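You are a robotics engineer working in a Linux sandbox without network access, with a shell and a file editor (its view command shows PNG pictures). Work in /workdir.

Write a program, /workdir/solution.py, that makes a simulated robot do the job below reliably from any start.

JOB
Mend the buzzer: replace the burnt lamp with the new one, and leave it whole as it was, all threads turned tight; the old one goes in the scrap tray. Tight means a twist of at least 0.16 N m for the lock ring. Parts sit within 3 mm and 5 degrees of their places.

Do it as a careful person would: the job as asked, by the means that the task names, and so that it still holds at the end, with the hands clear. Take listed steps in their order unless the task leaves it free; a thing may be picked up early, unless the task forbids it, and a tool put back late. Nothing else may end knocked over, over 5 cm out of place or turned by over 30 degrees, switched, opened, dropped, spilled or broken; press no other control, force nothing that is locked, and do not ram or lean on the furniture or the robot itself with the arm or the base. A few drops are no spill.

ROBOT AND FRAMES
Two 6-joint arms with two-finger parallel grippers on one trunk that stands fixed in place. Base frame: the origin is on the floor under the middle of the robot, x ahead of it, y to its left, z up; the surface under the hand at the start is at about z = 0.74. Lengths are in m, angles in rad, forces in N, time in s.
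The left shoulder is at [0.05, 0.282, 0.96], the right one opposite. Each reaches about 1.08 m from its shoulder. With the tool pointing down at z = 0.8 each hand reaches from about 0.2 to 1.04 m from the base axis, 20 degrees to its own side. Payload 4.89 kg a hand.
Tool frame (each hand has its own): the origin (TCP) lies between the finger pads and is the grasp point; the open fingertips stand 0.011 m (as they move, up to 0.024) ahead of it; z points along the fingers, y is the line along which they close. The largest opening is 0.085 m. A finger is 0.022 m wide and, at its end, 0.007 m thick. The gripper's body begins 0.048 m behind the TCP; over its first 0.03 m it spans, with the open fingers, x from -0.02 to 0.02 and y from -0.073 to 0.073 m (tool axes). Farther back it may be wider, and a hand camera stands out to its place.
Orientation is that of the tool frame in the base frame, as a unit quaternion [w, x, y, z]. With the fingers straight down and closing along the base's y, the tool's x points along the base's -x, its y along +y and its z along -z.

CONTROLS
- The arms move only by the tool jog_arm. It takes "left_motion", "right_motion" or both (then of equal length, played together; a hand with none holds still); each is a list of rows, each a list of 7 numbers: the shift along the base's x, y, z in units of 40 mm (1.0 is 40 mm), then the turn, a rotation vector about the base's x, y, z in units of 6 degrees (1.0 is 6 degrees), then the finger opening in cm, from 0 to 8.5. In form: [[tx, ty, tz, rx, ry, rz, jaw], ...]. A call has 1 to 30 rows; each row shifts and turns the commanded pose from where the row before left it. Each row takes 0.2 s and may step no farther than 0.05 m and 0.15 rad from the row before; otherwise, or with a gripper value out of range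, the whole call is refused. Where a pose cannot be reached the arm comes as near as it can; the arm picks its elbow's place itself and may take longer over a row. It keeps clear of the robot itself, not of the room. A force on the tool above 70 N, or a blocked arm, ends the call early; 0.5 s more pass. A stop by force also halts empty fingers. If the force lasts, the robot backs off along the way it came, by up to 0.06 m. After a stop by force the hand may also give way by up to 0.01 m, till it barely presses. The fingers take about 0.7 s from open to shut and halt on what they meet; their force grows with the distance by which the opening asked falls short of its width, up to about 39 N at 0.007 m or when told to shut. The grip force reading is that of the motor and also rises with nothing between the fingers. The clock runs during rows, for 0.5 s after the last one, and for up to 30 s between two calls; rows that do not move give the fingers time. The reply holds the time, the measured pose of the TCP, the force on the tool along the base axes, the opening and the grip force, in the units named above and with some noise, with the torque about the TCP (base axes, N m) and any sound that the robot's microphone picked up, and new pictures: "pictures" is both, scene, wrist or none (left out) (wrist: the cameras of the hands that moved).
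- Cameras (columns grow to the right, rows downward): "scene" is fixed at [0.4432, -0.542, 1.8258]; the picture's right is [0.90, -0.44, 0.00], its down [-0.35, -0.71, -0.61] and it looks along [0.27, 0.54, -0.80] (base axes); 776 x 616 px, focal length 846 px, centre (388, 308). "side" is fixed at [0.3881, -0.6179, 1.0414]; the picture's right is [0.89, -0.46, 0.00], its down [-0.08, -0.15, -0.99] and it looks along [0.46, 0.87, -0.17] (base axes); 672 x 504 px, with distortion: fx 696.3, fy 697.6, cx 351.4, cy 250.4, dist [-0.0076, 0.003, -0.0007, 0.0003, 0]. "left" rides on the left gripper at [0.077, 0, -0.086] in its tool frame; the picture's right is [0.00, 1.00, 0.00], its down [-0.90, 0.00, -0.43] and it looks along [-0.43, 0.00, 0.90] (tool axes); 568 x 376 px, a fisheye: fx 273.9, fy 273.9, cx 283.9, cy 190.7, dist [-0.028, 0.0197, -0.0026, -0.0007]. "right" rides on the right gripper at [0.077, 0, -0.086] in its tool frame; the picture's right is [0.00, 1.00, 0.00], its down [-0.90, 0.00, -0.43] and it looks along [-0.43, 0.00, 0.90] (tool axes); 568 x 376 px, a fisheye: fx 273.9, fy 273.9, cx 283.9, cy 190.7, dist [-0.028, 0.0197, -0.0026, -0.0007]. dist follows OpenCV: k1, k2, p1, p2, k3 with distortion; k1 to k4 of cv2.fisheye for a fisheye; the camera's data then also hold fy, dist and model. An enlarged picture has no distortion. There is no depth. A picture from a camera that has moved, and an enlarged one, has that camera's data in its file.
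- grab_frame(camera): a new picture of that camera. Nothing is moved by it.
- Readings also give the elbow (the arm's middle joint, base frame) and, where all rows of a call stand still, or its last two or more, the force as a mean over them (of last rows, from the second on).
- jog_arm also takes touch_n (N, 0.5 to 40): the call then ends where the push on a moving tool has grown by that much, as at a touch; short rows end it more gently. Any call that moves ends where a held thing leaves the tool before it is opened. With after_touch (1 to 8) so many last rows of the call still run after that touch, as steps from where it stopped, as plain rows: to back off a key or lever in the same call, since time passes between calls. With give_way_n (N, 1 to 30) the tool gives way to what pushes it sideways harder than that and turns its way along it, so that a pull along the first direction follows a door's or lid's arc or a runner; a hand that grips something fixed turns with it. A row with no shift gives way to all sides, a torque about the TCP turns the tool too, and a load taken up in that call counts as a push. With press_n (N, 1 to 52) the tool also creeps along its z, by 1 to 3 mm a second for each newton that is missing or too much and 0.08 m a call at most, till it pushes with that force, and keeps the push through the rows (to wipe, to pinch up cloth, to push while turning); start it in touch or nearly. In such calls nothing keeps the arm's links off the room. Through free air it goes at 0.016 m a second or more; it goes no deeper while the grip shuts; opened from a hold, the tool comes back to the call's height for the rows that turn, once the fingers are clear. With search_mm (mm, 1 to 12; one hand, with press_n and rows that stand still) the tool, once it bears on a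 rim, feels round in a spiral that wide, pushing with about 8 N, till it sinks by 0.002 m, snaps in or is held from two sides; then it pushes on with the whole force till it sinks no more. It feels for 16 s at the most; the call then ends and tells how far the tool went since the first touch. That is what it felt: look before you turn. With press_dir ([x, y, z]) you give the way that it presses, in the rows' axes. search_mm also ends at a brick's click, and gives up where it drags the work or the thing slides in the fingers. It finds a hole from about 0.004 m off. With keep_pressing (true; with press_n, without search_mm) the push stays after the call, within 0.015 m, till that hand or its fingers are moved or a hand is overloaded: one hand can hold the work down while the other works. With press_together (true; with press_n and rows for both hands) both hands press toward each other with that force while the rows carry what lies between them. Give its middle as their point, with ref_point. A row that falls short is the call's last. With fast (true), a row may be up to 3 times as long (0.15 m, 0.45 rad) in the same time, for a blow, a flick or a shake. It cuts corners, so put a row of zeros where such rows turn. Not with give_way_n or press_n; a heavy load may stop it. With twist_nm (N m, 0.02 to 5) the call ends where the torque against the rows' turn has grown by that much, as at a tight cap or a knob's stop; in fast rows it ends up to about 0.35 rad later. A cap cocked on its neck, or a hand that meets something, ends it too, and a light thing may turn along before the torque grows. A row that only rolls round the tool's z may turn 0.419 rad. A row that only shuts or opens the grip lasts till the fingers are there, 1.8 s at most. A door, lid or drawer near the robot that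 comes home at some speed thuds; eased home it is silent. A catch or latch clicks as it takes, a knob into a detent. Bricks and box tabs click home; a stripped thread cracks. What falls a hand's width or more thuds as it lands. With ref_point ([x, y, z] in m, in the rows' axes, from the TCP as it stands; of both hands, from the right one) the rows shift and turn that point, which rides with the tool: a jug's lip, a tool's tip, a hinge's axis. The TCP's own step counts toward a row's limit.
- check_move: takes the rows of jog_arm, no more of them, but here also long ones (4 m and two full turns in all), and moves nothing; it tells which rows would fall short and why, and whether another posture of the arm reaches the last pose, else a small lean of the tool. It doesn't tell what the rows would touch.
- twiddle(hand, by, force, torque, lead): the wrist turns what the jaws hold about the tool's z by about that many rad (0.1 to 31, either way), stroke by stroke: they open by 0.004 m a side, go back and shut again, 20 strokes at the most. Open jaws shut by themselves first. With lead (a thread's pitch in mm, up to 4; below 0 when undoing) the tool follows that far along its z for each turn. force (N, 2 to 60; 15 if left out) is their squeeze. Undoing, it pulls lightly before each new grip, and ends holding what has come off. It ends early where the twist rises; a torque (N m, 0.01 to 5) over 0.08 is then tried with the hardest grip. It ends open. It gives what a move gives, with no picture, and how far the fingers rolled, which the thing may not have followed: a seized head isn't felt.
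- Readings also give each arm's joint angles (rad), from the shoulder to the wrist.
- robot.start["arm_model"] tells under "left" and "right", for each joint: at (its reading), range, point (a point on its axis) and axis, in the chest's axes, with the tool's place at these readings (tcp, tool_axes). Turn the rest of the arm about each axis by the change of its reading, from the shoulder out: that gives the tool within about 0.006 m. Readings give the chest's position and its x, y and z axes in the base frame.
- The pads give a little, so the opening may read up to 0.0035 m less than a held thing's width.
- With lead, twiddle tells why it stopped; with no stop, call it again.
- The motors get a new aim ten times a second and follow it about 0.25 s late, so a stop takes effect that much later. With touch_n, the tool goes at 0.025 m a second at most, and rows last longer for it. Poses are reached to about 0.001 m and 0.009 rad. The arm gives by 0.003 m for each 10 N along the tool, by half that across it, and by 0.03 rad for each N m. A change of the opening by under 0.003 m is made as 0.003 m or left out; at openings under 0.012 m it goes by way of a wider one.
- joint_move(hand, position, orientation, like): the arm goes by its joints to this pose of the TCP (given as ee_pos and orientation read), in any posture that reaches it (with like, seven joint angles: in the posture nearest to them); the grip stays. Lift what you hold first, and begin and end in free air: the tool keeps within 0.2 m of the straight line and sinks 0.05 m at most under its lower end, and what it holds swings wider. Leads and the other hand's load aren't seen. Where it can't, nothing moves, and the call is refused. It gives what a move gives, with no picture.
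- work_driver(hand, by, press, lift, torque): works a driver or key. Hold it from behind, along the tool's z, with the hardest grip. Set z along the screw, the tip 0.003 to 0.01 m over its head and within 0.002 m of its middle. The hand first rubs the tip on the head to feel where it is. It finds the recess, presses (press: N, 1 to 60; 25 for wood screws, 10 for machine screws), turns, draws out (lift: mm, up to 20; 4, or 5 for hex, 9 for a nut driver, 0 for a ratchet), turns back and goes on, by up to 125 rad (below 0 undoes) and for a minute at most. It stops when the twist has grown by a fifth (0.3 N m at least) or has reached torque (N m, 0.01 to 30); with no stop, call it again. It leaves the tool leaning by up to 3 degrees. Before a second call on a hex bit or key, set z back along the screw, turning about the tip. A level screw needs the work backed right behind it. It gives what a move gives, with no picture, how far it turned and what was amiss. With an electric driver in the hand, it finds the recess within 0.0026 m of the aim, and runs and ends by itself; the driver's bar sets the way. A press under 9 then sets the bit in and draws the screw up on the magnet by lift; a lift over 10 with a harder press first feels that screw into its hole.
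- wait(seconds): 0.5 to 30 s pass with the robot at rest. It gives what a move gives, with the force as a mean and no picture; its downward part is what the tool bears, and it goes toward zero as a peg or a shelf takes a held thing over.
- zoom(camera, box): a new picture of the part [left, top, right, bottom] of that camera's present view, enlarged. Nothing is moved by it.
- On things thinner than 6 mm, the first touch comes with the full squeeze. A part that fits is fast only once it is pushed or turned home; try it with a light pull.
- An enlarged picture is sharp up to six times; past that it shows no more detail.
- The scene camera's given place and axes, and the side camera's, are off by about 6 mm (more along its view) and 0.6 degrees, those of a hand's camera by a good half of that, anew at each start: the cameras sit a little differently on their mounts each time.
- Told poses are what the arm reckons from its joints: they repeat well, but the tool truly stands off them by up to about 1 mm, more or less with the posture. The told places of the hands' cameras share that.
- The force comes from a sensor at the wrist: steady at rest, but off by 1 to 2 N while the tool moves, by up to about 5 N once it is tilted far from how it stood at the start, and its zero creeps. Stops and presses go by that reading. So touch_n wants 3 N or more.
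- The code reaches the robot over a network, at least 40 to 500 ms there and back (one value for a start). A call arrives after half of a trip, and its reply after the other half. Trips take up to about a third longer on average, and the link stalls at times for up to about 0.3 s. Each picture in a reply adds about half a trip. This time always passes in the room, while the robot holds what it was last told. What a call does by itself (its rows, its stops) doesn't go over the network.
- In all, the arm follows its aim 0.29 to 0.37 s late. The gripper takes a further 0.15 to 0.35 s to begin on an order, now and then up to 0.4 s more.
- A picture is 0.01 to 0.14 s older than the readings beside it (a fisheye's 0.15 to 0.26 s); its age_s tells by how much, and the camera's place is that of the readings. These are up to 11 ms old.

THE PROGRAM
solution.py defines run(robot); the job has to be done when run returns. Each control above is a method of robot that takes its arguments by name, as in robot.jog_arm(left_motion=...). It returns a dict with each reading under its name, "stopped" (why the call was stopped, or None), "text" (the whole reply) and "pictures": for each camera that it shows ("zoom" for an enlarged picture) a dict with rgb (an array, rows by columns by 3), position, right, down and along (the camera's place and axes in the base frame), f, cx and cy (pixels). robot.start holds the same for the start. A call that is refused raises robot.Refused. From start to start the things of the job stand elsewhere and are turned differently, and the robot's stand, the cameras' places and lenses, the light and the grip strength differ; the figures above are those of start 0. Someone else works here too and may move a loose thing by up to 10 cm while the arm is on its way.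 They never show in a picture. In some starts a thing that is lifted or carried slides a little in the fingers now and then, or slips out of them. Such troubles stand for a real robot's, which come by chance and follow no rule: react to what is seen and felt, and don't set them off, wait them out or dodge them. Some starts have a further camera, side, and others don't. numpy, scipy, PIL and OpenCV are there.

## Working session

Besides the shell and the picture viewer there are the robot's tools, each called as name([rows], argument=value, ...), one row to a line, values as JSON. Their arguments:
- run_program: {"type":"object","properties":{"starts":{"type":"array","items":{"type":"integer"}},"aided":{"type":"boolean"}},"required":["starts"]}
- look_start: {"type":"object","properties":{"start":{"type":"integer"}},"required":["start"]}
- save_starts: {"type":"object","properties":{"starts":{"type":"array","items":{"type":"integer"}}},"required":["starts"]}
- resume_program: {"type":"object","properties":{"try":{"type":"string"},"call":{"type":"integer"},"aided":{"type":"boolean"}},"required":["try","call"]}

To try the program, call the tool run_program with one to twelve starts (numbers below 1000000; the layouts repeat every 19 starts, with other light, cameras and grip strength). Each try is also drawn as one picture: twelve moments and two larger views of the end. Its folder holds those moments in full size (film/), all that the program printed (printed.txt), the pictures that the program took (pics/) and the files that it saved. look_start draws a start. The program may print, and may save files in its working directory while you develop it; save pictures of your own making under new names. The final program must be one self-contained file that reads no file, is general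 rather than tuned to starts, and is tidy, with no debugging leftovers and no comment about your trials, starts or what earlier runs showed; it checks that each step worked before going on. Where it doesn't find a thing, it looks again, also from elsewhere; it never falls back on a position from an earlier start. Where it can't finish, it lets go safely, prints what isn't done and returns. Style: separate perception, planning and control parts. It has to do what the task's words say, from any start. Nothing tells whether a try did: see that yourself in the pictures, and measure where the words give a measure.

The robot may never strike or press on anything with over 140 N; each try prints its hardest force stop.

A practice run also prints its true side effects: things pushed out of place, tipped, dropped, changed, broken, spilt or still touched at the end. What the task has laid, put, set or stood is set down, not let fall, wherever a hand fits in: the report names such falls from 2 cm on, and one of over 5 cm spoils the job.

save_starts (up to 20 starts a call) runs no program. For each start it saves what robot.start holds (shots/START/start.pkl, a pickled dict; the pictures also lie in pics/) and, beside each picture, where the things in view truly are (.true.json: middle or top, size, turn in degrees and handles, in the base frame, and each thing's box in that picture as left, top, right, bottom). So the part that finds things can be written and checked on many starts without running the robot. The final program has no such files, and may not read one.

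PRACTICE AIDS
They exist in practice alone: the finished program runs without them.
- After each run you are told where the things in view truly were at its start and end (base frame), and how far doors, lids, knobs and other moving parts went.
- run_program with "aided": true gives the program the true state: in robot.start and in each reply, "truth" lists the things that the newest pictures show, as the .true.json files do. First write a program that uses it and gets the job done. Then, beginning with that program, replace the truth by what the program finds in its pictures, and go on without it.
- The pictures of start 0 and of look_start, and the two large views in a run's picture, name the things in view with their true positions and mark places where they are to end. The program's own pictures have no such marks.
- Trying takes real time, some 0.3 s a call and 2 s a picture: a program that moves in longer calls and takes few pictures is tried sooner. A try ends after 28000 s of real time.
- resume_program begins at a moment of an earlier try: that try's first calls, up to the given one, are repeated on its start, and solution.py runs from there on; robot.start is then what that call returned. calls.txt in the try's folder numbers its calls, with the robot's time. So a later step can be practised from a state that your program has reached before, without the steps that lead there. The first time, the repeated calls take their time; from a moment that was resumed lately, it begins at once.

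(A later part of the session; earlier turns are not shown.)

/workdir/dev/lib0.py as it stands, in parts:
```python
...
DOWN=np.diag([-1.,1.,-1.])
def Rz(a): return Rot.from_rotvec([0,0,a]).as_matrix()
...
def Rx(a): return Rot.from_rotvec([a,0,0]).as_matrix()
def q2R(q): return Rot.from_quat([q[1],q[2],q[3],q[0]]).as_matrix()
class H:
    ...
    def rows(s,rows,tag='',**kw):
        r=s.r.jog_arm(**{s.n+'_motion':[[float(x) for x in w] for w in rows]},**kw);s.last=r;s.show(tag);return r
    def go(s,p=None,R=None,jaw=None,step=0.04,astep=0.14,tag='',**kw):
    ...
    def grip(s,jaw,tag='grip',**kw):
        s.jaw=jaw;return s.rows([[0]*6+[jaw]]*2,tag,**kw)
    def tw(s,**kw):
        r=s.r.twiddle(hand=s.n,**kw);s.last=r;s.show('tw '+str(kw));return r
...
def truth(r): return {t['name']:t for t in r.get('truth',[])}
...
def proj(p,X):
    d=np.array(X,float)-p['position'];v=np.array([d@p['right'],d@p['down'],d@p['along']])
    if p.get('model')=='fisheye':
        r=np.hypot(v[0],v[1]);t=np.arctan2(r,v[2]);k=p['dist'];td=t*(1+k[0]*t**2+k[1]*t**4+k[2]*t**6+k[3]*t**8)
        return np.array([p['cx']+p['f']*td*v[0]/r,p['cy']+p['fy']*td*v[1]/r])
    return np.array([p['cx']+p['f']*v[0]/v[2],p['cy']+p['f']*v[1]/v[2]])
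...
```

resume_program(try="runs/013_start0", call=197, aided=true)

```text
start 0: the program ran to its end; ended at 515 s after 41 calls; force stops 0; side effects: buzz base is still touched; buzz ring is still touched; picture: runs/015_start0/film.png
truly, at the start (base frame, m): red dome middle [0.785, 0.0, 0.811], turned -90.0 degrees; new lamp middle [0.849, -0.123, 0.747], turned -22.0 degrees; lock ring middle [0.785, 0.0, 0.79], turned -90.0 degrees; buzz scrap top [0.75, 0.25, 0.744], turned -101.0 degrees; scrap tray middle [0.75, 0.25, 0.754], turned -101.0 degrees; lamp holder middle [0.765, -0.2, 0.748], turned -90.0 degrees; buzzer base middle [0.785, 0.0, 0.768], turned -90.0 degrees
truly, at the end (base frame, m): red dome middle [0.785, 0.001, 0.811], turned -91.0 degrees; lock ring middle [0.785, 0.0, 0.79], turned 119.0 degrees; burnt lamp middle [0.749, 0.248, 0.752], turned 0.0 degrees; buzz scrap top [0.75, 0.25, 0.744], turned -101.0 degrees; buzzer base middle [0.785, 0.0, 0.768], turned -90.0 degrees; scrap tray middle [0.75, 0.25, 0.754], turned -101.0 degrees; lamp holder middle [0.765, -0.2, 0.748], turned -90.0 degrees; leaflet middle [1.064, 0.084, 0.873], turned -82.0 degrees
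o] t=497.6 p=[0.7848, -0.0002, 0.805] rv=[-0.1 -0.2 18.1] F=[1.4, 0.9, 0.7] T=[-0.35, -0.11, -0.08] w=0.0597 g=18.5 q7=0.049 stop=None []
      ring 112.0 [0.785, 0.0, 0.789] base -90.0 [0.785, 0.0, 0.768]
[undo] t=499.2 p=[0.7848, -0.0002, 0.8051] rv=[-0.3  0.  18.6] F=[1.7, 0.3, 0.8] T=[0.15, 0.07, -0.08] w=0.0597 g=18.1 q7=0.042 stop=None []
      ring 112.0 [0.785, 0.0, 0.79] base -90.0 [0.785, 0.0, 0.768]
[undo] t=500.8 p=[0.7847, -0.0002, 0.805] rv=[-0.3  0.  19.1] F=[1.1, 1.5, 2.1] T=[-0.34, -0.12, 0.01] w=0.0597 g=18.3 q7=0.033 stop=None []
      ring 113.0 [0.785, 0.0, 0.79] base -90.0 [0.785, 0.0, 0.768]
[undo] t=502.3 p=[0.7847, -0.0002, 0.805] rv=[-0.3 -0.1 19.9] F=[2.4, 0.8, 0.6] T=[0.23, 0.06, -0.04] w=0.0597 g=18.4 q7=0.019 stop=None []
      ring 114.0 [0.785, 0.0, 0.79] base -90.0 [0.785, 0.0, 0.768]
[undo] t=503.9 p=[0.7847, -0.0003, 0.8049] rv=[-0.2 -0.1 20.4] F=[-1.6, 2.8, 0.3] T=[0.21, 0.14, -0.02] w=0.0597 g=17.8 q7=0.01 stop=None []
      ring 114.0 [0.785, 0.0, 0.79] base -90.0 [0.785, 0.0, 0.768]
[undo] t=505.4 p=[0.7847, -0.0003, 0.8049] rv=[-0.1  0.  21.2] F=[-1.8, 2.5, 0.5] T=[0.23, 0.21, -0.03] w=0.0597 g=18.4 q7=-0.005 stop=None []
      ring 115.0 [0.785, 0.0, 0.79] base -90.0 [0.785, 0.0, 0.768]
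[undo] t=507.0 p=[0.7847, -0.0003, 0.805] rv=[-0.1 -0.1 21.7] F=[1.8, -0.5, 0.7] T=[0.2, 0.1, -0.05] w=0.0597 g=18.1 q7=-0.014 stop=None []
      ring 116.0 [0.785, 0.0, 0.79] base -90.0 [0.785, 0.0, 0.768]
[undo] t=508.5 p=[0.7847, -0.0003, 0.805] rv=[ 0.   0.  22.1] F=[-1.9, 0.2, 0.6] T=[0.0, 0.05, -0.05] w=0.0597 g=18.3 q7=-0.023 stop=None []
      ring 116.0 [0.785, 0.0, 0.79] base -90.0 [0.785, 0.0, 0.768]
[undo] t=510.1 p=[0.7847, -0.0004, 0.8049] rv=[ 0.2  0.  22.7] F=[-3.3, 1.2, 1.6] T=[-0.26, -0.09, -0.01] w=0.0597 g=18.0 q7=-0.033 stop=None []
      ring 117.0 [0.785, 0.0, 0.79] base -90.0 [0.785, 0.0, 0.768]
[undo] t=511.7 p=[0.7847, -0.0004, 0.805] rv=[ 0.1  0.  23.7] F=[-2.2, 2.7, 0.8] T=[0.11, 0.1, 0.01] w=0.0597 g=18.5 q7=-0.047 stop=None []
      ring 118.0 [0.785, 0.0, 0.79] base -90.0 [0.785, 0.0, 0.768]
[undo] t=513.2 p=[0.7848, -0.0003, 0.805] rv=[ 0.   0.1 23.9] F=[-2.9, 2.3, 1.1] T=[-0.18, -0.07, 0.03] w=0.0597 g=17.6 q7=-0.054 stop=None []
      ring 118.0 [0.785, 0.0, 0.79] base -90.0 [0.785, 0.0, 0.768]
[undo] t=514.8 p=[0.7847, -0.0003, 0.805] rv=[ 0.   0.  24.4] F=[1.2, 2.0, 2.3] T=[-0.08, -0.01, 0.03] w=0.0597 g=18.2 q7=-0.061 stop=None []
      ring 119.0 [0.785, 0.0, 0.79] base -90.0 [0.785, 0.0, 0.768]
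```

```bash
cd /workdir && d=$(ls -d runs/* | tail -1); grep -vE '^\[\]' $d/printed.txt | sed 's/ stop=None//; s/ t=[0-9.]*//; s/ q7=[-0-9.]*//; s/p=\[[^ ]* [^ ]* /z=/; s/(right hand).*//; s/rv=\[ *[^ ]* *[^ ]* */yaw=/' | awk '/^      ring/{printf " | %s %s", $2, $7; next}{printf "\n%s",$0}' | cut -c1-170
```

```text
[grip] z=0.806] yaw=0. ] F=[0.0, 0.7, 0.6] T=[-0.11, 0.01, 0.02] w=0.0739 g=0.1 []
[touch] z=0.795] yaw=-84.9] F=[1.9, 0.9, 2.3] T=[0.08, 0.19, -0.24] w=0.08 g=0.1 stop=stopped in row 8 (left hand): the force on the tool changed by as much []
[press] z=0.7952] yaw=-84.7] F=[-0.5, 1.1, 18.2] T=[0.12, 0.22, -0.22] w=0.0792 g=5.3 []
[grip] z=0.8049] yaw=135.1] F=[-3.3, 2.0, 3.1] T=[-0.18, 0.16, -0.04] w=0.0597 g=18.2 [] | -136.0 -90.0
[slow] z=0.8045] yaw=90.2] F=[0.4, 0.2, 0.8] T=[-0.08, -0.04, 0.04] w=0.0597 g=18.5 [] | 179.0 -90.0
[slow] z=0.8046] yaw=45.2] F=[0.7, 1.2, 0.2] T=[0.02, 0.2, 0.03] w=0.0597 g=18.0 [] | 134.0 -90.0
[slow] z=0.8049] yaw=21.9] F=[1.4, 0.0, 0.5] T=[-0.1, -0.06, -0.17] w=0.0597 g=18.6 stop=stopped in row 17  | 111.0 -90.0
[step] z=0.8049] yaw=21.8] F=[1.9, 1.0, 0.6] T=[0.09, 0.09, 0.13] w=0.0597 g=18.3 [] | 111.0 -90.0
[step] z=0.805] yaw=21.4] F=[1.3, 0.8, 0.7] T=[-0.26, -0.1, 0.18] w=0.0597 g=18.2 [] | 111.0 -90.0
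[step] z=0.805] yaw=21. ] F=[2.5, 0.5, 0.6] T=[-0.02, 0.02, 0.18] w=0.0597 g=18.3 [] | 111.0 -90.0
[step] z=0.805] yaw=20.3] F=[1.0, 0.6, 0.3] T=[-0.09, -0.04, 0.27] w=0.0597 g=17.8 [] | 110.0 -90.0
[step] z=0.805] yaw=19.7] F=[-1.8, 2.3, 1.9] T=[-0.08, 0.0, 0.29] w=0.0597 g=18.3 [] | 110.0 -90.0
[step] z=0.805] yaw=19. ] F=[0.5, 0.1, 2.5] T=[0.13, 0.09, 0.21] w=0.0597 g=18.9 [] | 110.0 -90.0
[step] z=0.805] yaw=18.3] F=[-1.2, 1.7, 0.3] T=[0.11, 0.14, 0.26] w=0.0597 g=18.4 [] | 110.0 -90.0
[step] z=0.805] yaw=17.9] F=[1.3, 0.0, 0.6] T=[-0.17, -0.02, 0.06] w=0.0597 g=18.4 [] | 110.0 -90.0
[step] z=0.805] yaw=17.1] F=[-1.7, 2.3, 0.5] T=[-0.29, -0.03, 0.11] w=0.0597 g=18.1 [] | 110.0 -90.0
[step] z=0.8051] yaw=16.9] F=[1.4, 0.5, 2.2] T=[0.08, 0.1, 0.21] w=0.0597 g=18.0 [] | 110.0 -90.0
      rest [0.12, 0.09, 0.16] [0.4, 1.1, 20.0]
      rest [0.09, 0.13, 0.13] [-0.2, 1.5, 20.3]
      rest [-0.14, 0.01, 0.03] [0.3, 0.9, 19.1]
[grip] z=0.8051] yaw=16.6] F=[-0.2, 0.7, 0.8] T=[-0.11, -0.03, 0.0] w=0.0699 g=0.1 []
[grip] z=0.8047] yaw=16.4] F=[1.3, 0.9, 0.8] T=[-0.36, -0.15, -0.02] w=0.0597 g=18.6 []
[undo] z=0.8047] yaw=16.7] F=[1.3, 1.4, 0.8] T=[-0.1, -0.07, -0.07] w=0.0597 g=18.6 [] | 110.0 -90.0
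[undo] z=0.8048] yaw=17.1] F=[1.3, 1.7, 0.7] T=[-0.12, -0.07, -0.12] w=0.0597 g=18.5 [] | 111.0 -90.0
[undo] z=0.805] yaw=18.1] F=[1.4, 0.9, 0.7] T=[-0.35, -0.11, -0.08] w=0.0597 g=18.5 [] | 112.0 -90.0
[undo] z=0.8051] yaw=18.6] F=[1.7, 0.3, 0.8] T=[0.15, 0.07, -0.08] w=0.0597 g=18.1 [] | 112.0 -90.0
[undo] z=0.805] yaw=19.1] F=[1.1, 1.5, 2.1] T=[-0.34, -0.12, 0.01] w=0.0597 g=18.3 [] | 113.0 -90.0
[undo] z=0.805] yaw=19.9] F=[2.4, 0.8, 0.6] T=[0.23, 0.06, -0.04] w=0.0597 g=18.4 [] | 114.0 -90.0
[undo] z=0.8049] yaw=20.4] F=[-1.6, 2.8, 0.3] T=[0.21, 0.14, -0.02] w=0.0597 g=17.8 [] | 114.0 -90.0
[undo] z=0.8049] yaw=21.2] F=[-1.8, 2.5, 0.5] T=[0.23, 0.21, -0.03] w=0.0597 g=18.4 [] | 115.0 -90.0
[undo] z=0.805] yaw=21.7] F=[1.8, -0.5, 0.7] T=[0.2, 0.1, -0.05] w=0.0597 g=18.1 [] | 116.0 -90.0
[undo] z=0.805] yaw=22.1] F=[-1.9, 0.2, 0.6] T=[0.0, 0.05, -0.05] w=0.0597 g=18.3 [] | 116.0 -90.0
[undo] z=0.8049] yaw=22.7] F=[-3.3, 1.2, 1.6] T=[-0.26, -0.09, -0.01] w=0.0597 g=18.0 [] | 117.0 -90.0
[undo] z=0.805] yaw=23.7] F=[-2.2, 2.7, 0.8] T=[0.11, 0.1, 0.01] w=0.0597 g=18.5 [] | 118.0 -90.0
[undo] z=0.805] yaw=23.9] F=[-2.9, 2.3, 1.1] T=[-0.18, -0.07, 0.03] w=0.0597 g=17.6 [] | 118.0 -90.0
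[undo] z=0.805] yaw=24.4] F=[1.2, 2.0, 2.3] T=[-0.08, -0.01, 0.03] w=0.0597 g=18.2 [] | 119.0 -90.0
```

```bash
cd /workdir && cat > dev/e14.py <<'E'
def run(robot):
    h=H(robot,'right');L=H(robot,'left');L.jaw=8.0;h.jaw=5.7
    def tr(r):
        t=truth(r);print('      ring',t['lock ring']['yaw'],t['lock ring']['centre'],'base',t['buzzer base']['yaw'],t['buzzer base']['centre'])
    for tq in (0.16,0.22,0.3,0.4):
        h.grip(7.2);h.go([0.785,0,0.805],Rz(np.radians(90))@DOWN)
        r=h.tw(by=0.6,force=25,torque=tq,lead=2);print('      STOP',r['stopped']);tr(r)
    h.grip(7.2);h.go([0.785,0,0.805],Rz(np.radians(90))@DOWN)
    h.grip(0)
    for k in range(22):
        r=h.rows([[0,0,0,0,0,-0.1,h.jaw]]*2+[[0]*6+[h.jaw]]*2,tag='step');tr(r)
E
cat dev/lib0.py dev/e14.py > solution.py; sed -n 204,212p runs/015_start0/calls.txt
```

```text
204 445.6 s jog_arm
205 445.8 s zoom
206 447.7 s jog_arm
207 457.7 s jog_arm
208 464.4 s jog_arm
209 470.8 s jog_arm
210 472.3 s jog_arm
211 473.9 s jog_arm
212 475.4 s jog_arm
```

resume_program(try="runs/015_start0", call=208, aided=true)

```text
start 0: the program ran to its end; ended at 568 s after 37 calls; force stops 0; side effects: buzz base is still touched; buzz ring is still touched; picture: runs/016_start0/film.png
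truly, at the start (base frame, m): red dome middle [0.785, 0.0, 0.811], turned -90.0 degrees; new lamp middle [0.849, -0.123, 0.747], turned -22.0 degrees; lock ring middle [0.785, 0.0, 0.79], turned -90.0 degrees; buzz scrap top [0.75, 0.25, 0.744], turned -101.0 degrees; scrap tray middle [0.75, 0.25, 0.754], turned -101.0 degrees; lamp holder middle [0.765, -0.2, 0.748], turned -90.0 degrees; buzzer base middle [0.785, 0.0, 0.768], turned -90.0 degrees
truly, at the end (base frame, m): red dome middle [0.785, 0.001, 0.811], turned -91.0 degrees; lock ring middle [0.785, 0.0, 0.789], turned 96.0 degrees; burnt lamp middle [0.749, 0.248, 0.752], turned 0.0 degrees; buzz scrap top [0.75, 0.25, 0.744], turned -101.0 degrees; buzzer base middle [0.785, 0.0, 0.768], turned -90.0 degrees; scrap tray middle [0.75, 0.25, 0.754], turned -101.0 degrees; lamp holder middle [0.765, -0.2, 0.748], turned -90.0 degrees; leaflet middle [1.064, 0.084, 0.873], turned -82.0 degrees
[step] t=550.2 p=[0.7849, 0.0001, 0.8047] rv=[ 0.2 -0.1 78.6] F=[-4.0, 0.3, 0.8] T=[-0.1, -0.06, 0.96] w=0.0583 g=35.8 q7=-1.009 stop=None []
      ring 97.0 [0.785, 0.0, 0.789] base -90.0 [0.785, 0.0, 0.768]
[step] t=551.9 p=[0.7851, 0.0004, 0.8047] rv=[ 0.4  0.  77.4] F=[-5.2, 0.4, 1.2] T=[-0.25, -0.25, 0.88] w=0.0583 g=36.1 q7=-0.988 stop=None []
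      ring 97.0 [0.785, 0.0, 0.789] base -90.0 [0.785, 0.0, 0.768]
[step] t=553.4 p=[0.785, 0.0001, 0.8047] rv=[ 0.5  0.  76.4] F=[-2.4, 0.8, 1.4] T=[-0.04, 0.09, 0.91] w=0.0587 g=37.5 q7=-0.969 stop=None []
      ring 96.0 [0.785, 0.0, 0.789] base -90.0 [0.785, 0.0, 0.768]
[step] t=555.1 p=[0.7851, 0.0005, 0.8046] rv=[ 0.2 -0.2 74.8] F=[-2.4, 0.8, 0.9] T=[0.11, 0.26, 0.83] w=0.0587 g=38.0 q7=-0.942 stop=None []
      ring 96.0 [0.785, 0.0, 0.789] base -90.0 [0.785, 0.0, 0.768]
[step] t=556.6 p=[0.785, 0.0, 0.8045] rv=[ 0.2 -0.2 73.4] F=[-1.8, 0.8, 0.8] T=[0.01, 0.19, 0.79] w=0.0593 g=38.5 q7=-0.918 stop=None []
      ring 96.0 [0.785, 0.0, 0.789] base -90.0 [0.785, 0.0, 0.768]
[step] t=558.2 p=[0.785, 0.0003, 0.8045] rv=[ 0.4 -0.1 72.3] F=[-2.7, 1.1, 1.0] T=[-0.25, -0.33, 0.64] w=0.0593 g=39.0 q7=-0.899 stop=None []
      ring 96.0 [0.785, 0.0, 0.789] base -90.0 [0.785, 0.0, 0.768]
[step] t=559.7 p=[0.7849, 0.0001, 0.8045] rv=[ 0.4 -0.1 71. ] F=[1.1, 0.8, 0.8] T=[-0.24, -0.32, 0.62] w=0.0593 g=38.6 q7=-0.878 stop=None []
      ring 96.0 [0.785, 0.0, 0.789] base -90.0 [0.785, 0.0, 0.768]
[step] t=561.3 p=[0.7849, 0.0001, 0.8045] rv=[ 0.1  0.  69.8] F=[1.9, 0.5, 0.4] T=[0.02, 0.34, 0.61] w=0.0597 g=39.1 q7=-0.853 stop=None []
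      ring 96.0 [0.785, 0.0, 0.789] base -90.0 [0.785, 0.0, 0.768]
[step] t=562.9 p=[0.7849, -0.0001, 0.8045] rv=[ 0.1  0.  68.4] F=[-3.2, 0.8, 0.4] T=[-0.08, 0.09, 0.65] w=0.0597 g=38.9 q7=-0.831 stop=None []
      ring 96.0 [0.785, 0.0, 0.789] base -90.0 [0.785, 0.0, 0.768]
[step] t=564.4 p=[0.7851, 0.0004, 0.8044] rv=[ 0.1  0.  66.9] F=[0.4, -1.1, 0.3] T=[-0.16, -0.32, 0.36] w=0.0597 g=38.4 q7=-0.805 stop=None []
      ring 96.0 [0.785, 0.0, 0.789] base -90.0 [0.785, 0.0, 0.768]
[step] t=566.0 p=[0.7852, 0.0006, 0.8045] rv=[ 0.2 -0.1 65.8] F=[0.8, 0.4, 0.2] T=[-0.17, -0.27, 0.52] w=0.0597 g=38.9 q7=-0.785 stop=None []
      ring 96.0 [0.785, 0.0, 0.789] base -90.0 [0.785, 0.0, 0.768]
[step] t=567.5 p=[0.7851, 0.0004, 0.8045] rv=[ 0.1 -0.2 64.6] F=[1.3, 0.2, 0.3] T=[0.02, 0.28, 0.48] w=0.0597 g=38.7 q7=-0.764 stop=None []
      ring 96.0 [0.785, 0.0, 0.789] base -90.0 [0.785, 0.0, 0.768]
```

```bash
cd /workdir && d=$(ls -d runs/* | tail -1); grep -vE '^\[\]|^\[grip' $d/printed.txt | sed 's/ stop=None//; s/ t=[0-9.]*//; s/ q7=[-0-9.]*//; s/p=\[[^ ]* [^ ]* /z=/; s/(right hand).*//; s/rv=\[ *[^ ]* *[^ ]* */yaw=/; s/ F=\[[^]]*\]//' | awk '/^      ring/{printf " | %s %s", $2, $7; next}{printf "\n%s",$0}' | cut -c1-260
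```

```text
[tw {'by': 0.6, 'force': 25, 'torque': 0.16, 'lead': 2}] z=0.8059] yaw=62.9] T=[-0.05, 0.04, -0.02] w=0.072 g=0.1 stop=the twist at the wrist rose to the torque asked for ['fingers rolled: 0.262', 'strokes: 2']
      STOP the twist at the wrist rose to the torque asked for | 107.0 -90.0
[tw {'by': 0.6, 'force': 25, 'torque': 0.22, 'lead': 2}] z=0.8054] yaw=89.4] T=[-0.1, 0.01, 0.0] w=0.072 g=0.0 stop=the twist at the wrist rose to the torque asked for ['fingers rolled: 0.0', 'strokes: 2']
      STOP the twist at the wrist rose to the torque asked for | 104.0 -90.0
[tw {'by': 0.6, 'force': 25, 'torque': 0.3, 'lead': 2}] z=0.8052] yaw=88.4] T=[0.02, -0.02, -0.01] w=0.072 g=0.1 stop=the twist at the wrist rose to the torque asked for ['fingers rolled: 0.0', 'strokes: 2']
      STOP the twist at the wrist rose to the torque asked for | 102.0 -90.0
[tw {'by': 0.6, 'force': 25, 'torque': 0.4, 'lead': 2}] z=0.8048] yaw=84.3] T=[-0.05, -0.01, -0.01] w=0.0728 g=0.1 stop=the twist at the wrist rose to the torque asked for ['fingers rolled: 0.0', 'strokes: 2']
      STOP the twist at the wrist rose to the torque asked for | 97.0 -90.0
[step] z=0.8048] yaw=89. ] T=[0.07, -0.45, -0.03] w=0.0587 g=37.8 [] | 97.0 -90.0
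[step] z=0.8048] yaw=88.1] T=[-0.1, 0.29, 0.09] w=0.0587 g=37.8 [] | 97.0 -90.0
[step] z=0.8048] yaw=86.5] T=[0.04, -0.39, -0.18] w=0.0583 g=36.7 [] | 97.0 -90.0
[step] z=0.805] yaw=85.1] T=[0.04, -0.41, -0.25] w=0.0583 g=35.6 [] | 97.0 -90.0
[step] z=0.8051] yaw=84. ] T=[0.0, -0.1, -0.14] w=0.058 g=35.1 [] | 97.0 -90.0
[step] z=0.805] yaw=83.1] T=[-0.12, 0.14, 0.12] w=0.058 g=33.9 [] | 97.0 -90.0
[step] z=0.805] yaw=82.5] T=[-0.05, -0.12, 0.38] w=0.0576 g=34.3 [] | 97.0 -90.0
[step] z=0.8049] yaw=81.6] T=[0.04, 0.54, 0.63] w=0.0576 g=33.7 [] | 97.0 -90.0
[step] z=0.8049] yaw=80.8] T=[0.11, 0.02, 0.63] w=0.0576 g=34.2 [] | 97.0 -90.0
[step] z=0.8047] yaw=79.7] T=[0.03, 0.22, 0.9] w=0.058 g=34.4 [] | 97.0 -90.0
[step] z=0.8047] yaw=78.6] T=[-0.1, -0.06, 0.96] w=0.0583 g=35.8 [] | 97.0 -90.0
[step] z=0.8047] yaw=77.4] T=[-0.25, -0.25, 0.88] w=0.0583 g=36.1 [] | 97.0 -90.0
[step] z=0.8047] yaw=76.4] T=[-0.04, 0.09, 0.91] w=0.0587 g=37.5 [] | 96.0 -90.0
[step] z=0.8046] yaw=74.8] T=[0.11, 0.26, 0.83] w=0.0587 g=38.0 [] | 96.0 -90.0
[step] z=0.8045] yaw=73.4] T=[0.01, 0.19, 0.79] w=0.0593 g=38.5 [] | 96.0 -90.0
[step] z=0.8045] yaw=72.3] T=[-0.25, -0.33, 0.64] w=0.0593 g=39.0 [] | 96.0 -90.0
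[step] z=0.8045] yaw=71. ] T=[-0.24, -0.32, 0.62] w=0.0593 g=38.6 [] | 96.0 -90.0
[step] z=0.8045] yaw=69.8] T=[0.02, 0.34, 0.61] w=0.0597 g=39.1 [] | 96.0 -90.0
[step] z=0.8045] yaw=68.4] T=[-0.08, 0.09, 0.65] w=0.0597 g=38.9 [] | 96.0 -90.0
[step] z=0.8044] yaw=66.9] T=[-0.16, -0.32, 0.36] w=0.0597 g=38.4 [] | 96.0 -90.0
[step] z=0.8045] yaw=65.8] T=[-0.17, -0.27, 0.52] w=0.0597 g=38.9 [] | 96.0 -90.0
[step] z=0.8045] yaw=64.6] T=[0.02, 0.28, 0.48] w=0.0597 g=38.7 [] | 96.0 -90.0
```

```bash
cd /workdir
cat > tmp/ov.py <<'E'
import sys,pickle,itertools;sys.path.insert(0,'dev')
from lib0 import *
import cv2
def tip(w): return min(0.024,0.011+np.sqrt(0.05715**2-(0.0376-(0.085-w)/2)**2)-0.043)
def boxes(w):
    a=tip(w);h=w/2;B=[]
    for s in (1,-1):
        for x,y0,y1,z0,z1 in ((0.011,h,h+0.007,a-0.004,a),(0.011,h,h+0.0135,a-0.038,a-0.004),(0.02,h,h+0.027,a-0.056,a-0.036),(0.02,0,0.064+0.009*w/0.085,-0.09,-0.048)):
            B.append((-x,x,s*y0,s*y1,z0,z1))
    B+= [(-0.04,0.04,-0.04,0.04,-0.2,-0.07),(-0.066,-0.035,-0.022,0.022,-0.125,-0.08),(0.062,0.108,-0.022,0.022,-0.125,-0.075)]
    return B
out=[]
s0=pickle.load(open('shots/9/start.pkl','rb'));s1=pickle.load(open('shots/12/start.pkl','rb'))
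items=[(pickle.load(open('runs/003_start0/open.pkl','rb')),[0.7852,0.0001,0.8054],DOWN,0.085,None),
 (pickle.load(open('runs/009_start0/intray.pkl','rb')),[0.75,0.2392,0.7734],Rx(np.radians(25))@Rz(-np.pi/2)@DOWN,0.015,None),
 (s1['pictures']['scene'],s1['right_ee_pos'],DOWN,0.085,(60,60,460,480))]
for p,t,R,w,crop in items:
    im=p['rgb'].copy();im=(255*(im/255.)**0.6).astype(np.uint8)
    for b in boxes(w):
        C=[np.array(t)+R@np.array(c) for c in itertools.product(b[0:2],b[2:4],b[4:6])]
        U=[tuple(int(v) for v in proj(p,c)) for c in C]
        for i in range(8):
            for k in (1,2,4):
                if not i&k: cv2.line(im,U[i],U[i|k],(255,255,0),1)
    if crop: im=im[crop[1]:crop[3],crop[0]:crop[2]]
    out.append(cv2.resize(im,(int(im.shape[1]*480/im.shape[0]),480)))
Image.fromarray(np.hstack(out)).save('tmp/a.png')
for i in range(0,19,3):
    s=pickle.load(open(f'shots/{i}/start.pkl','rb'))
    for n in ('left','right'):
        p=s['pictures'][n];R=q2R(s[n+'_orientation'])
        print(i,n,R.T@(p['position']-np.array(s[n+'_ee_pos'])),R.T@p['along'],p['f'],p['cx'],p['cy'],p['rgb'].shape[:2],p.get('model'))
E
python3 tmp/ov.py
```

```text
0 left [ 0.0758 -0.0006 -0.0868] [-0.4293  0.0008  0.9032] 273.9 283.9 190.7 (376, 568) fisheye
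0 right [ 0.076  -0.0005 -0.0855] [-0.4295  0.0013  0.9031] 273.9 283.9 190.7 (376, 568) fisheye
3 left [ 0.0772 -0.0004 -0.0858] [-0.4303 -0.0003  0.9026] 273.9 283.9 190.7 (376, 568) fisheye
3 right [ 0.0759 -0.0004 -0.0854] [-0.4301 -0.0003  0.9028] 273.9 283.9 190.7 (376, 568) fisheye
6 left [ 0.0762 -0.0004 -0.0865] [-0.4297 -0.0006  0.903 ] 273.9 283.9 190.7 (376, 568) fisheye
6 right [ 0.0754 -0.0006 -0.0836] [-0.4296  0.0003  0.903 ] 273.9 283.9 190.7 (376, 568) fisheye
9 left [ 0.0755 -0.0004 -0.0863] [-0.4302 -0.0026  0.9028] 273.9 283.9 190.7 (376, 568) fisheye
9 right [ 0.0762 -0.0008 -0.0856] [-0.4306 -0.0012  0.9024] 273.9 283.9 190.7 (376, 568) fisheye
12 left [ 0.0761 -0.0007 -0.0867] [-0.4327 -0.0012  0.9016] 273.9 283.9 190.7 (376, 568) fisheye
12 right [ 0.076  -0.0006 -0.0853] [-0.4317 -0.0014  0.902 ] 273.9 283.9 190.7 (376, 568) fisheye
15 left [ 0.0758 -0.0002 -0.0863] [-0.431   0.0007  0.9023] 273.9 283.9 190.7 (376, 568) fisheye
15 right [ 0.0758 -0.0001 -0.0853] [-0.4295 -0.0001  0.9032] 273.9 283.9 190.7 (376, 568) fisheye
18 left [ 0.0757 -0.0007 -0.0866] [-0.4293  0.0005  0.9032] 273.9 283.9 190.7 (376, 568) fisheye
18 right [ 0.076  -0.0007 -0.0853] [-0.4288  0.0013  0.9034] 273.9 283.9 190.7 (376, 568) fisheye
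```

View /workdir/tmp/a.png

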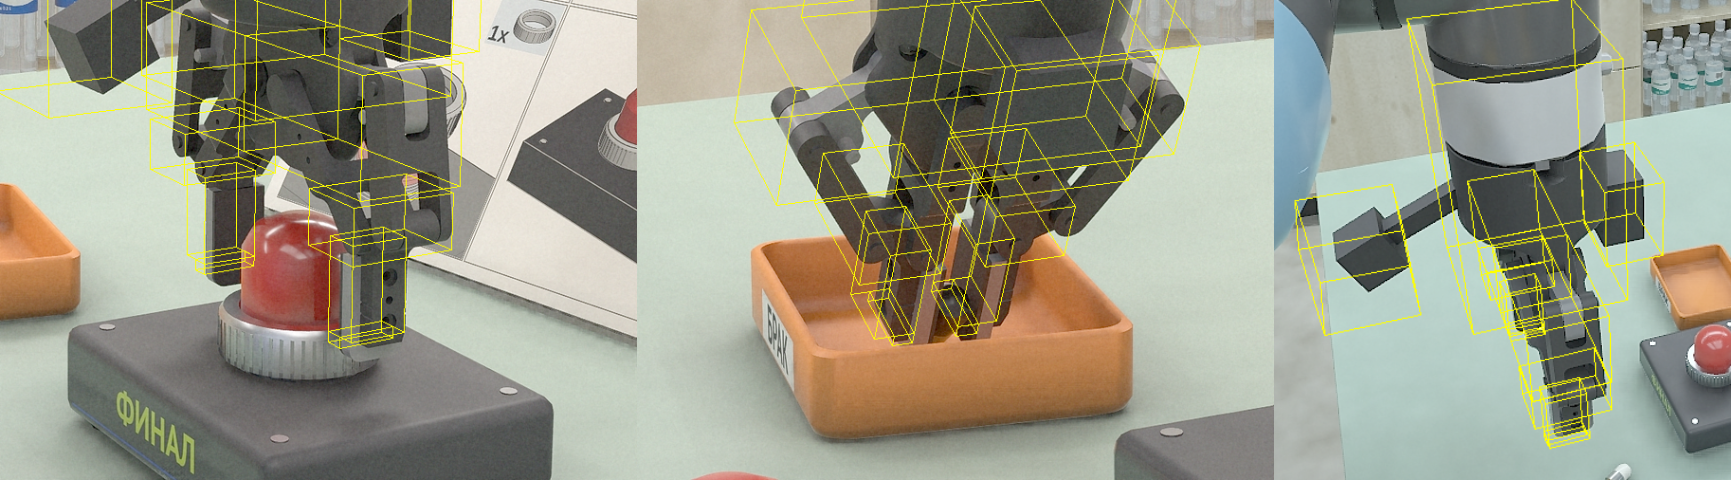

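```bash
cd /workdir; ls; ls dev runs; cat dev/lib0.py; cat tmp/ov.py
```

```text
dev
pics
runs
shots
solution.py
start0
tmp
dev:
e1.py
e10.py
e11.py
e12.py
e13.py
e14.py
e2.py
e3.py
e4.py
e5.py
e6.py
e7.py
e8.py
e9.py
lib0.py
mont.py

runs:
002_start0
003_start0
004_start0
005_start0
006_start0
007_start0
008_start0
009_start0
010_start0
011_start0
012_start0
013_start0
014_start0
015_start0
016_start0
import numpy as np, pickle
from PIL import Image
from scipy.spatial.transform import Rotation as Rot
np.set_printoptions(precision=4,suppress=True,linewidth=160)
DOWN=np.diag([-1.,1.,-1.])
def Rz(a): return Rot.from_rotvec([0,0,a]).as_matrix()
def Ry(a): return Rot.from_rotvec([0,a,0]).as_matrix()
def Rx(a): return Rot.from_rotvec([a,0,0]).as_matrix()
def q2R(q): return Rot.from_quat([q[1],q[2],q[3],q[0]]).as_matrix()
class H:
    def __init__(s,robot,name):
        s.r=robot;s.n=name;s.last=robot.start if name+'_ee_pos' in robot.start else robot.wait(seconds=0.5);s.jaw=8.5 if s.last[name+'_grasp_force']<5 and s.last[name+'_gripper_width']>0.083 else (0 if s.last[name+'_grasp_force']>5 else s.last[name+'_gripper_width']*100)
    @property
    def p(s): return np.array(s.last[s.n+'_ee_pos'])
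    @property
    def R(s): return q2R(s.last[s.n+'_orientation'])
    def show(s,tag,r=None):
        r=r or s.last;n=s.n
        rv=Rot.from_matrix(q2R(r[n+'_orientation'])@DOWN.T).as_rotvec()
        extra=[l for l in r['text'].split('\n') if not l.startswith(('left_','right_','chest','time','truth','stopped','left j','right j'))]
        print(f"[{tag}] t={r['time']} p={r[n+'_ee_pos']} rv={np.degrees(rv).round(1)} F={r[n+'_force']} T={r[n+'_torque']} w={r[n+'_gripper_width']} g={r[n+'_grasp_force']} q7={r[n+'_joint angles'][-1]} stop={str(r['stopped'])[:70]} {extra}")
    def rows(s,rows,tag='',**kw):
        r=s.r.jog_arm(**{s.n+'_motion':[[float(x) for x in w] for w in rows]},**kw);s.last=r;s.show(tag);return r
    def go(s,p=None,R=None,jaw=None,step=0.04,astep=0.14,tag='',**kw):
        if jaw is not None: s.jaw=jaw
        d=np.zeros(3) if p is None else np.array(p)-s.p
        rv=np.zeros(3) if R is None else Rot.from_matrix(R@s.R.T).as_rotvec()
        n=int(max(1,np.ceil(np.linalg.norm(d)/step),np.ceil(np.linalg.norm(rv)/astep)))
        row=list(d/n/0.04)+list(np.degrees(rv)/n/6)+[s.jaw]
        while n>0:
            r=s.rows([row]*min(n,30),tag,**kw);n-=30
            if r['stopped']:break
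        return r
    def by(s,d,**kw): return s.go(s.p+np.array(d),**kw)
    def grip(s,jaw,tag='grip',**kw):
        s.jaw=jaw;return s.rows([[0]*6+[jaw]]*2,tag,**kw)
    def tw(s,**kw):
        r=s.r.twiddle(hand=s.n,**kw);s.last=r;s.show('tw '+str(kw));return r
def snap(robot,cam,name,box=None):
    if box is None:
        r=robot.grab_frame(camera=cam);p=r['pictures'][cam]
    else:
        r=robot.zoom(camera=cam,box=[float(b) for b in box]);p=r['pictures']['zoom']
    Image.fromarray(p['rgb']).save(name+'.png');pickle.dump(p,open(name+'.pkl','wb'))
    return r
def truth(r): return {t['name']:t for t in r.get('truth',[])}
def ptruth(r,names=None):
    for n,t in truth(r).items():
        if names is None or n in names: print('   ',n,t.get('centre'),t.get('size'),t.get('yaw'),t.get('tilt'),t.get('foot_top_z'))
def proj(p,X):
    d=np.array(X,float)-p['position'];v=np.array([d@p['right'],d@p['down'],d@p['along']])
    if p.get('model')=='fisheye':
        r=np.hypot(v[0],v[1]);t=np.arctan2(r,v[2]);k=p['dist'];td=t*(1+k[0]*t**2+k[1]*t**4+k[2]*t**6+k[3]*t**8)
        return np.array([p['cx']+p['f']*td*v[0]/r,p['cy']+p['fy']*td*v[1]/r])
    return np.array([p['cx']+p['f']*v[0]/v[2],p['cy']+p['f']*v[1]/v[2]])
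def zoomat(robot,cam,name,X,half=50):
    p=robot.grab_frame(camera=cam)['pictures'][cam];u,v=proj(p,X)
    H_,W_=p["rgb"].shape[:2];u=np.clip(u,half,W_-half);v=np.clip(v,half,H_-half)
    return snap(robot,cam,name,[u-half,v-half,u+half,v+half])
import sys,pickle,itertools;sys.path.insert(0,'dev')
from lib0 import *
import cv2
def tip(w): return min(0.024,0.011+np.sqrt(0.05715**2-(0.0376-(0.085-w)/2)**2)-0.043)
def boxes(w):
    a=tip(w);h=w/2;B=[]
    for s in (1,-1):
        for x,y0,y1,z0,z1 in ((0.011,h,h+0.007,a-0.004,a),(0.011,h,h+0.0135,a-0.038,a-0.004),(0.02,h,h+0.027,a-0.056,a-0.036),(0.02,0,0.064+0.009*w/0.085,-0.09,-0.048)):
            B.append((-x,x,s*y0,s*y1,z0,z1))
    B+= [(-0.04,0.04,-0.04,0.04,-0.2,-0.07),(-0.066,-0.035,-0.022,0.022,-0.125,-0.08),(0.062,0.108,-0.022,0.022,-0.125,-0.075)]
    return B
out=[]
s0=pickle.load(open('shots/9/start.pkl','rb'));s1=pickle.load(open('shots/12/start.pkl','rb'))
items=[(pickle.load(open('runs/003_start0/open.pkl','rb')),[0.7852,0.0001,0.8054],DOWN,0.085,None),
 (pickle.load(open('runs/009_start0/intray.pkl','rb')),[0.75,0.2392,0.7734],Rx(np.radians(25))@Rz(-np.pi/2)@DOWN,0.015,None),
 (s1['pictures']['scene'],s1['right_ee_pos'],DOWN,0.085,(60,60,460,480))]
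for p,t,R,w,crop in items:
    im=p['rgb'].copy();im=(255*(im/255.)**0.6).astype(np.uint8)
    for b in boxes(w):
        C=[np.array(t)+R@np.array(c) for c in itertools.product(b[0:2],b[2:4],b[4:6])]
        U=[tuple(int(v) for v in proj(p,c)) for c in C]
        for i in range(8):
            for k in (1,2,4):
                if not i&k: cv2.line(im,U[i],U[i|k],(255,255,0),1)
    if crop: im=im[crop[1]:crop[3],crop[0]:crop[2]]
    out.append(cv2.resize(im,(int(im.shape[1]*480/im.shape[0]),480)))
Image.fromarray(np.hstack(out)).save('tmp/a.png')
for i in range(0,19,3):
    s=pickle.load(open(f'shots/{i}/start.pkl','rb'))
    for n in ('left','right'):
        p=s['pictures'][n];R=q2R(s[n+'_orientation'])
        print(i,n,R.T@(p['position']-np.array(s[n+'_ee_pos'])),R.T@p['along'],p['f'],p['cx'],p['cy'],p['rgb'].shape[:2],p.get('model'))
```

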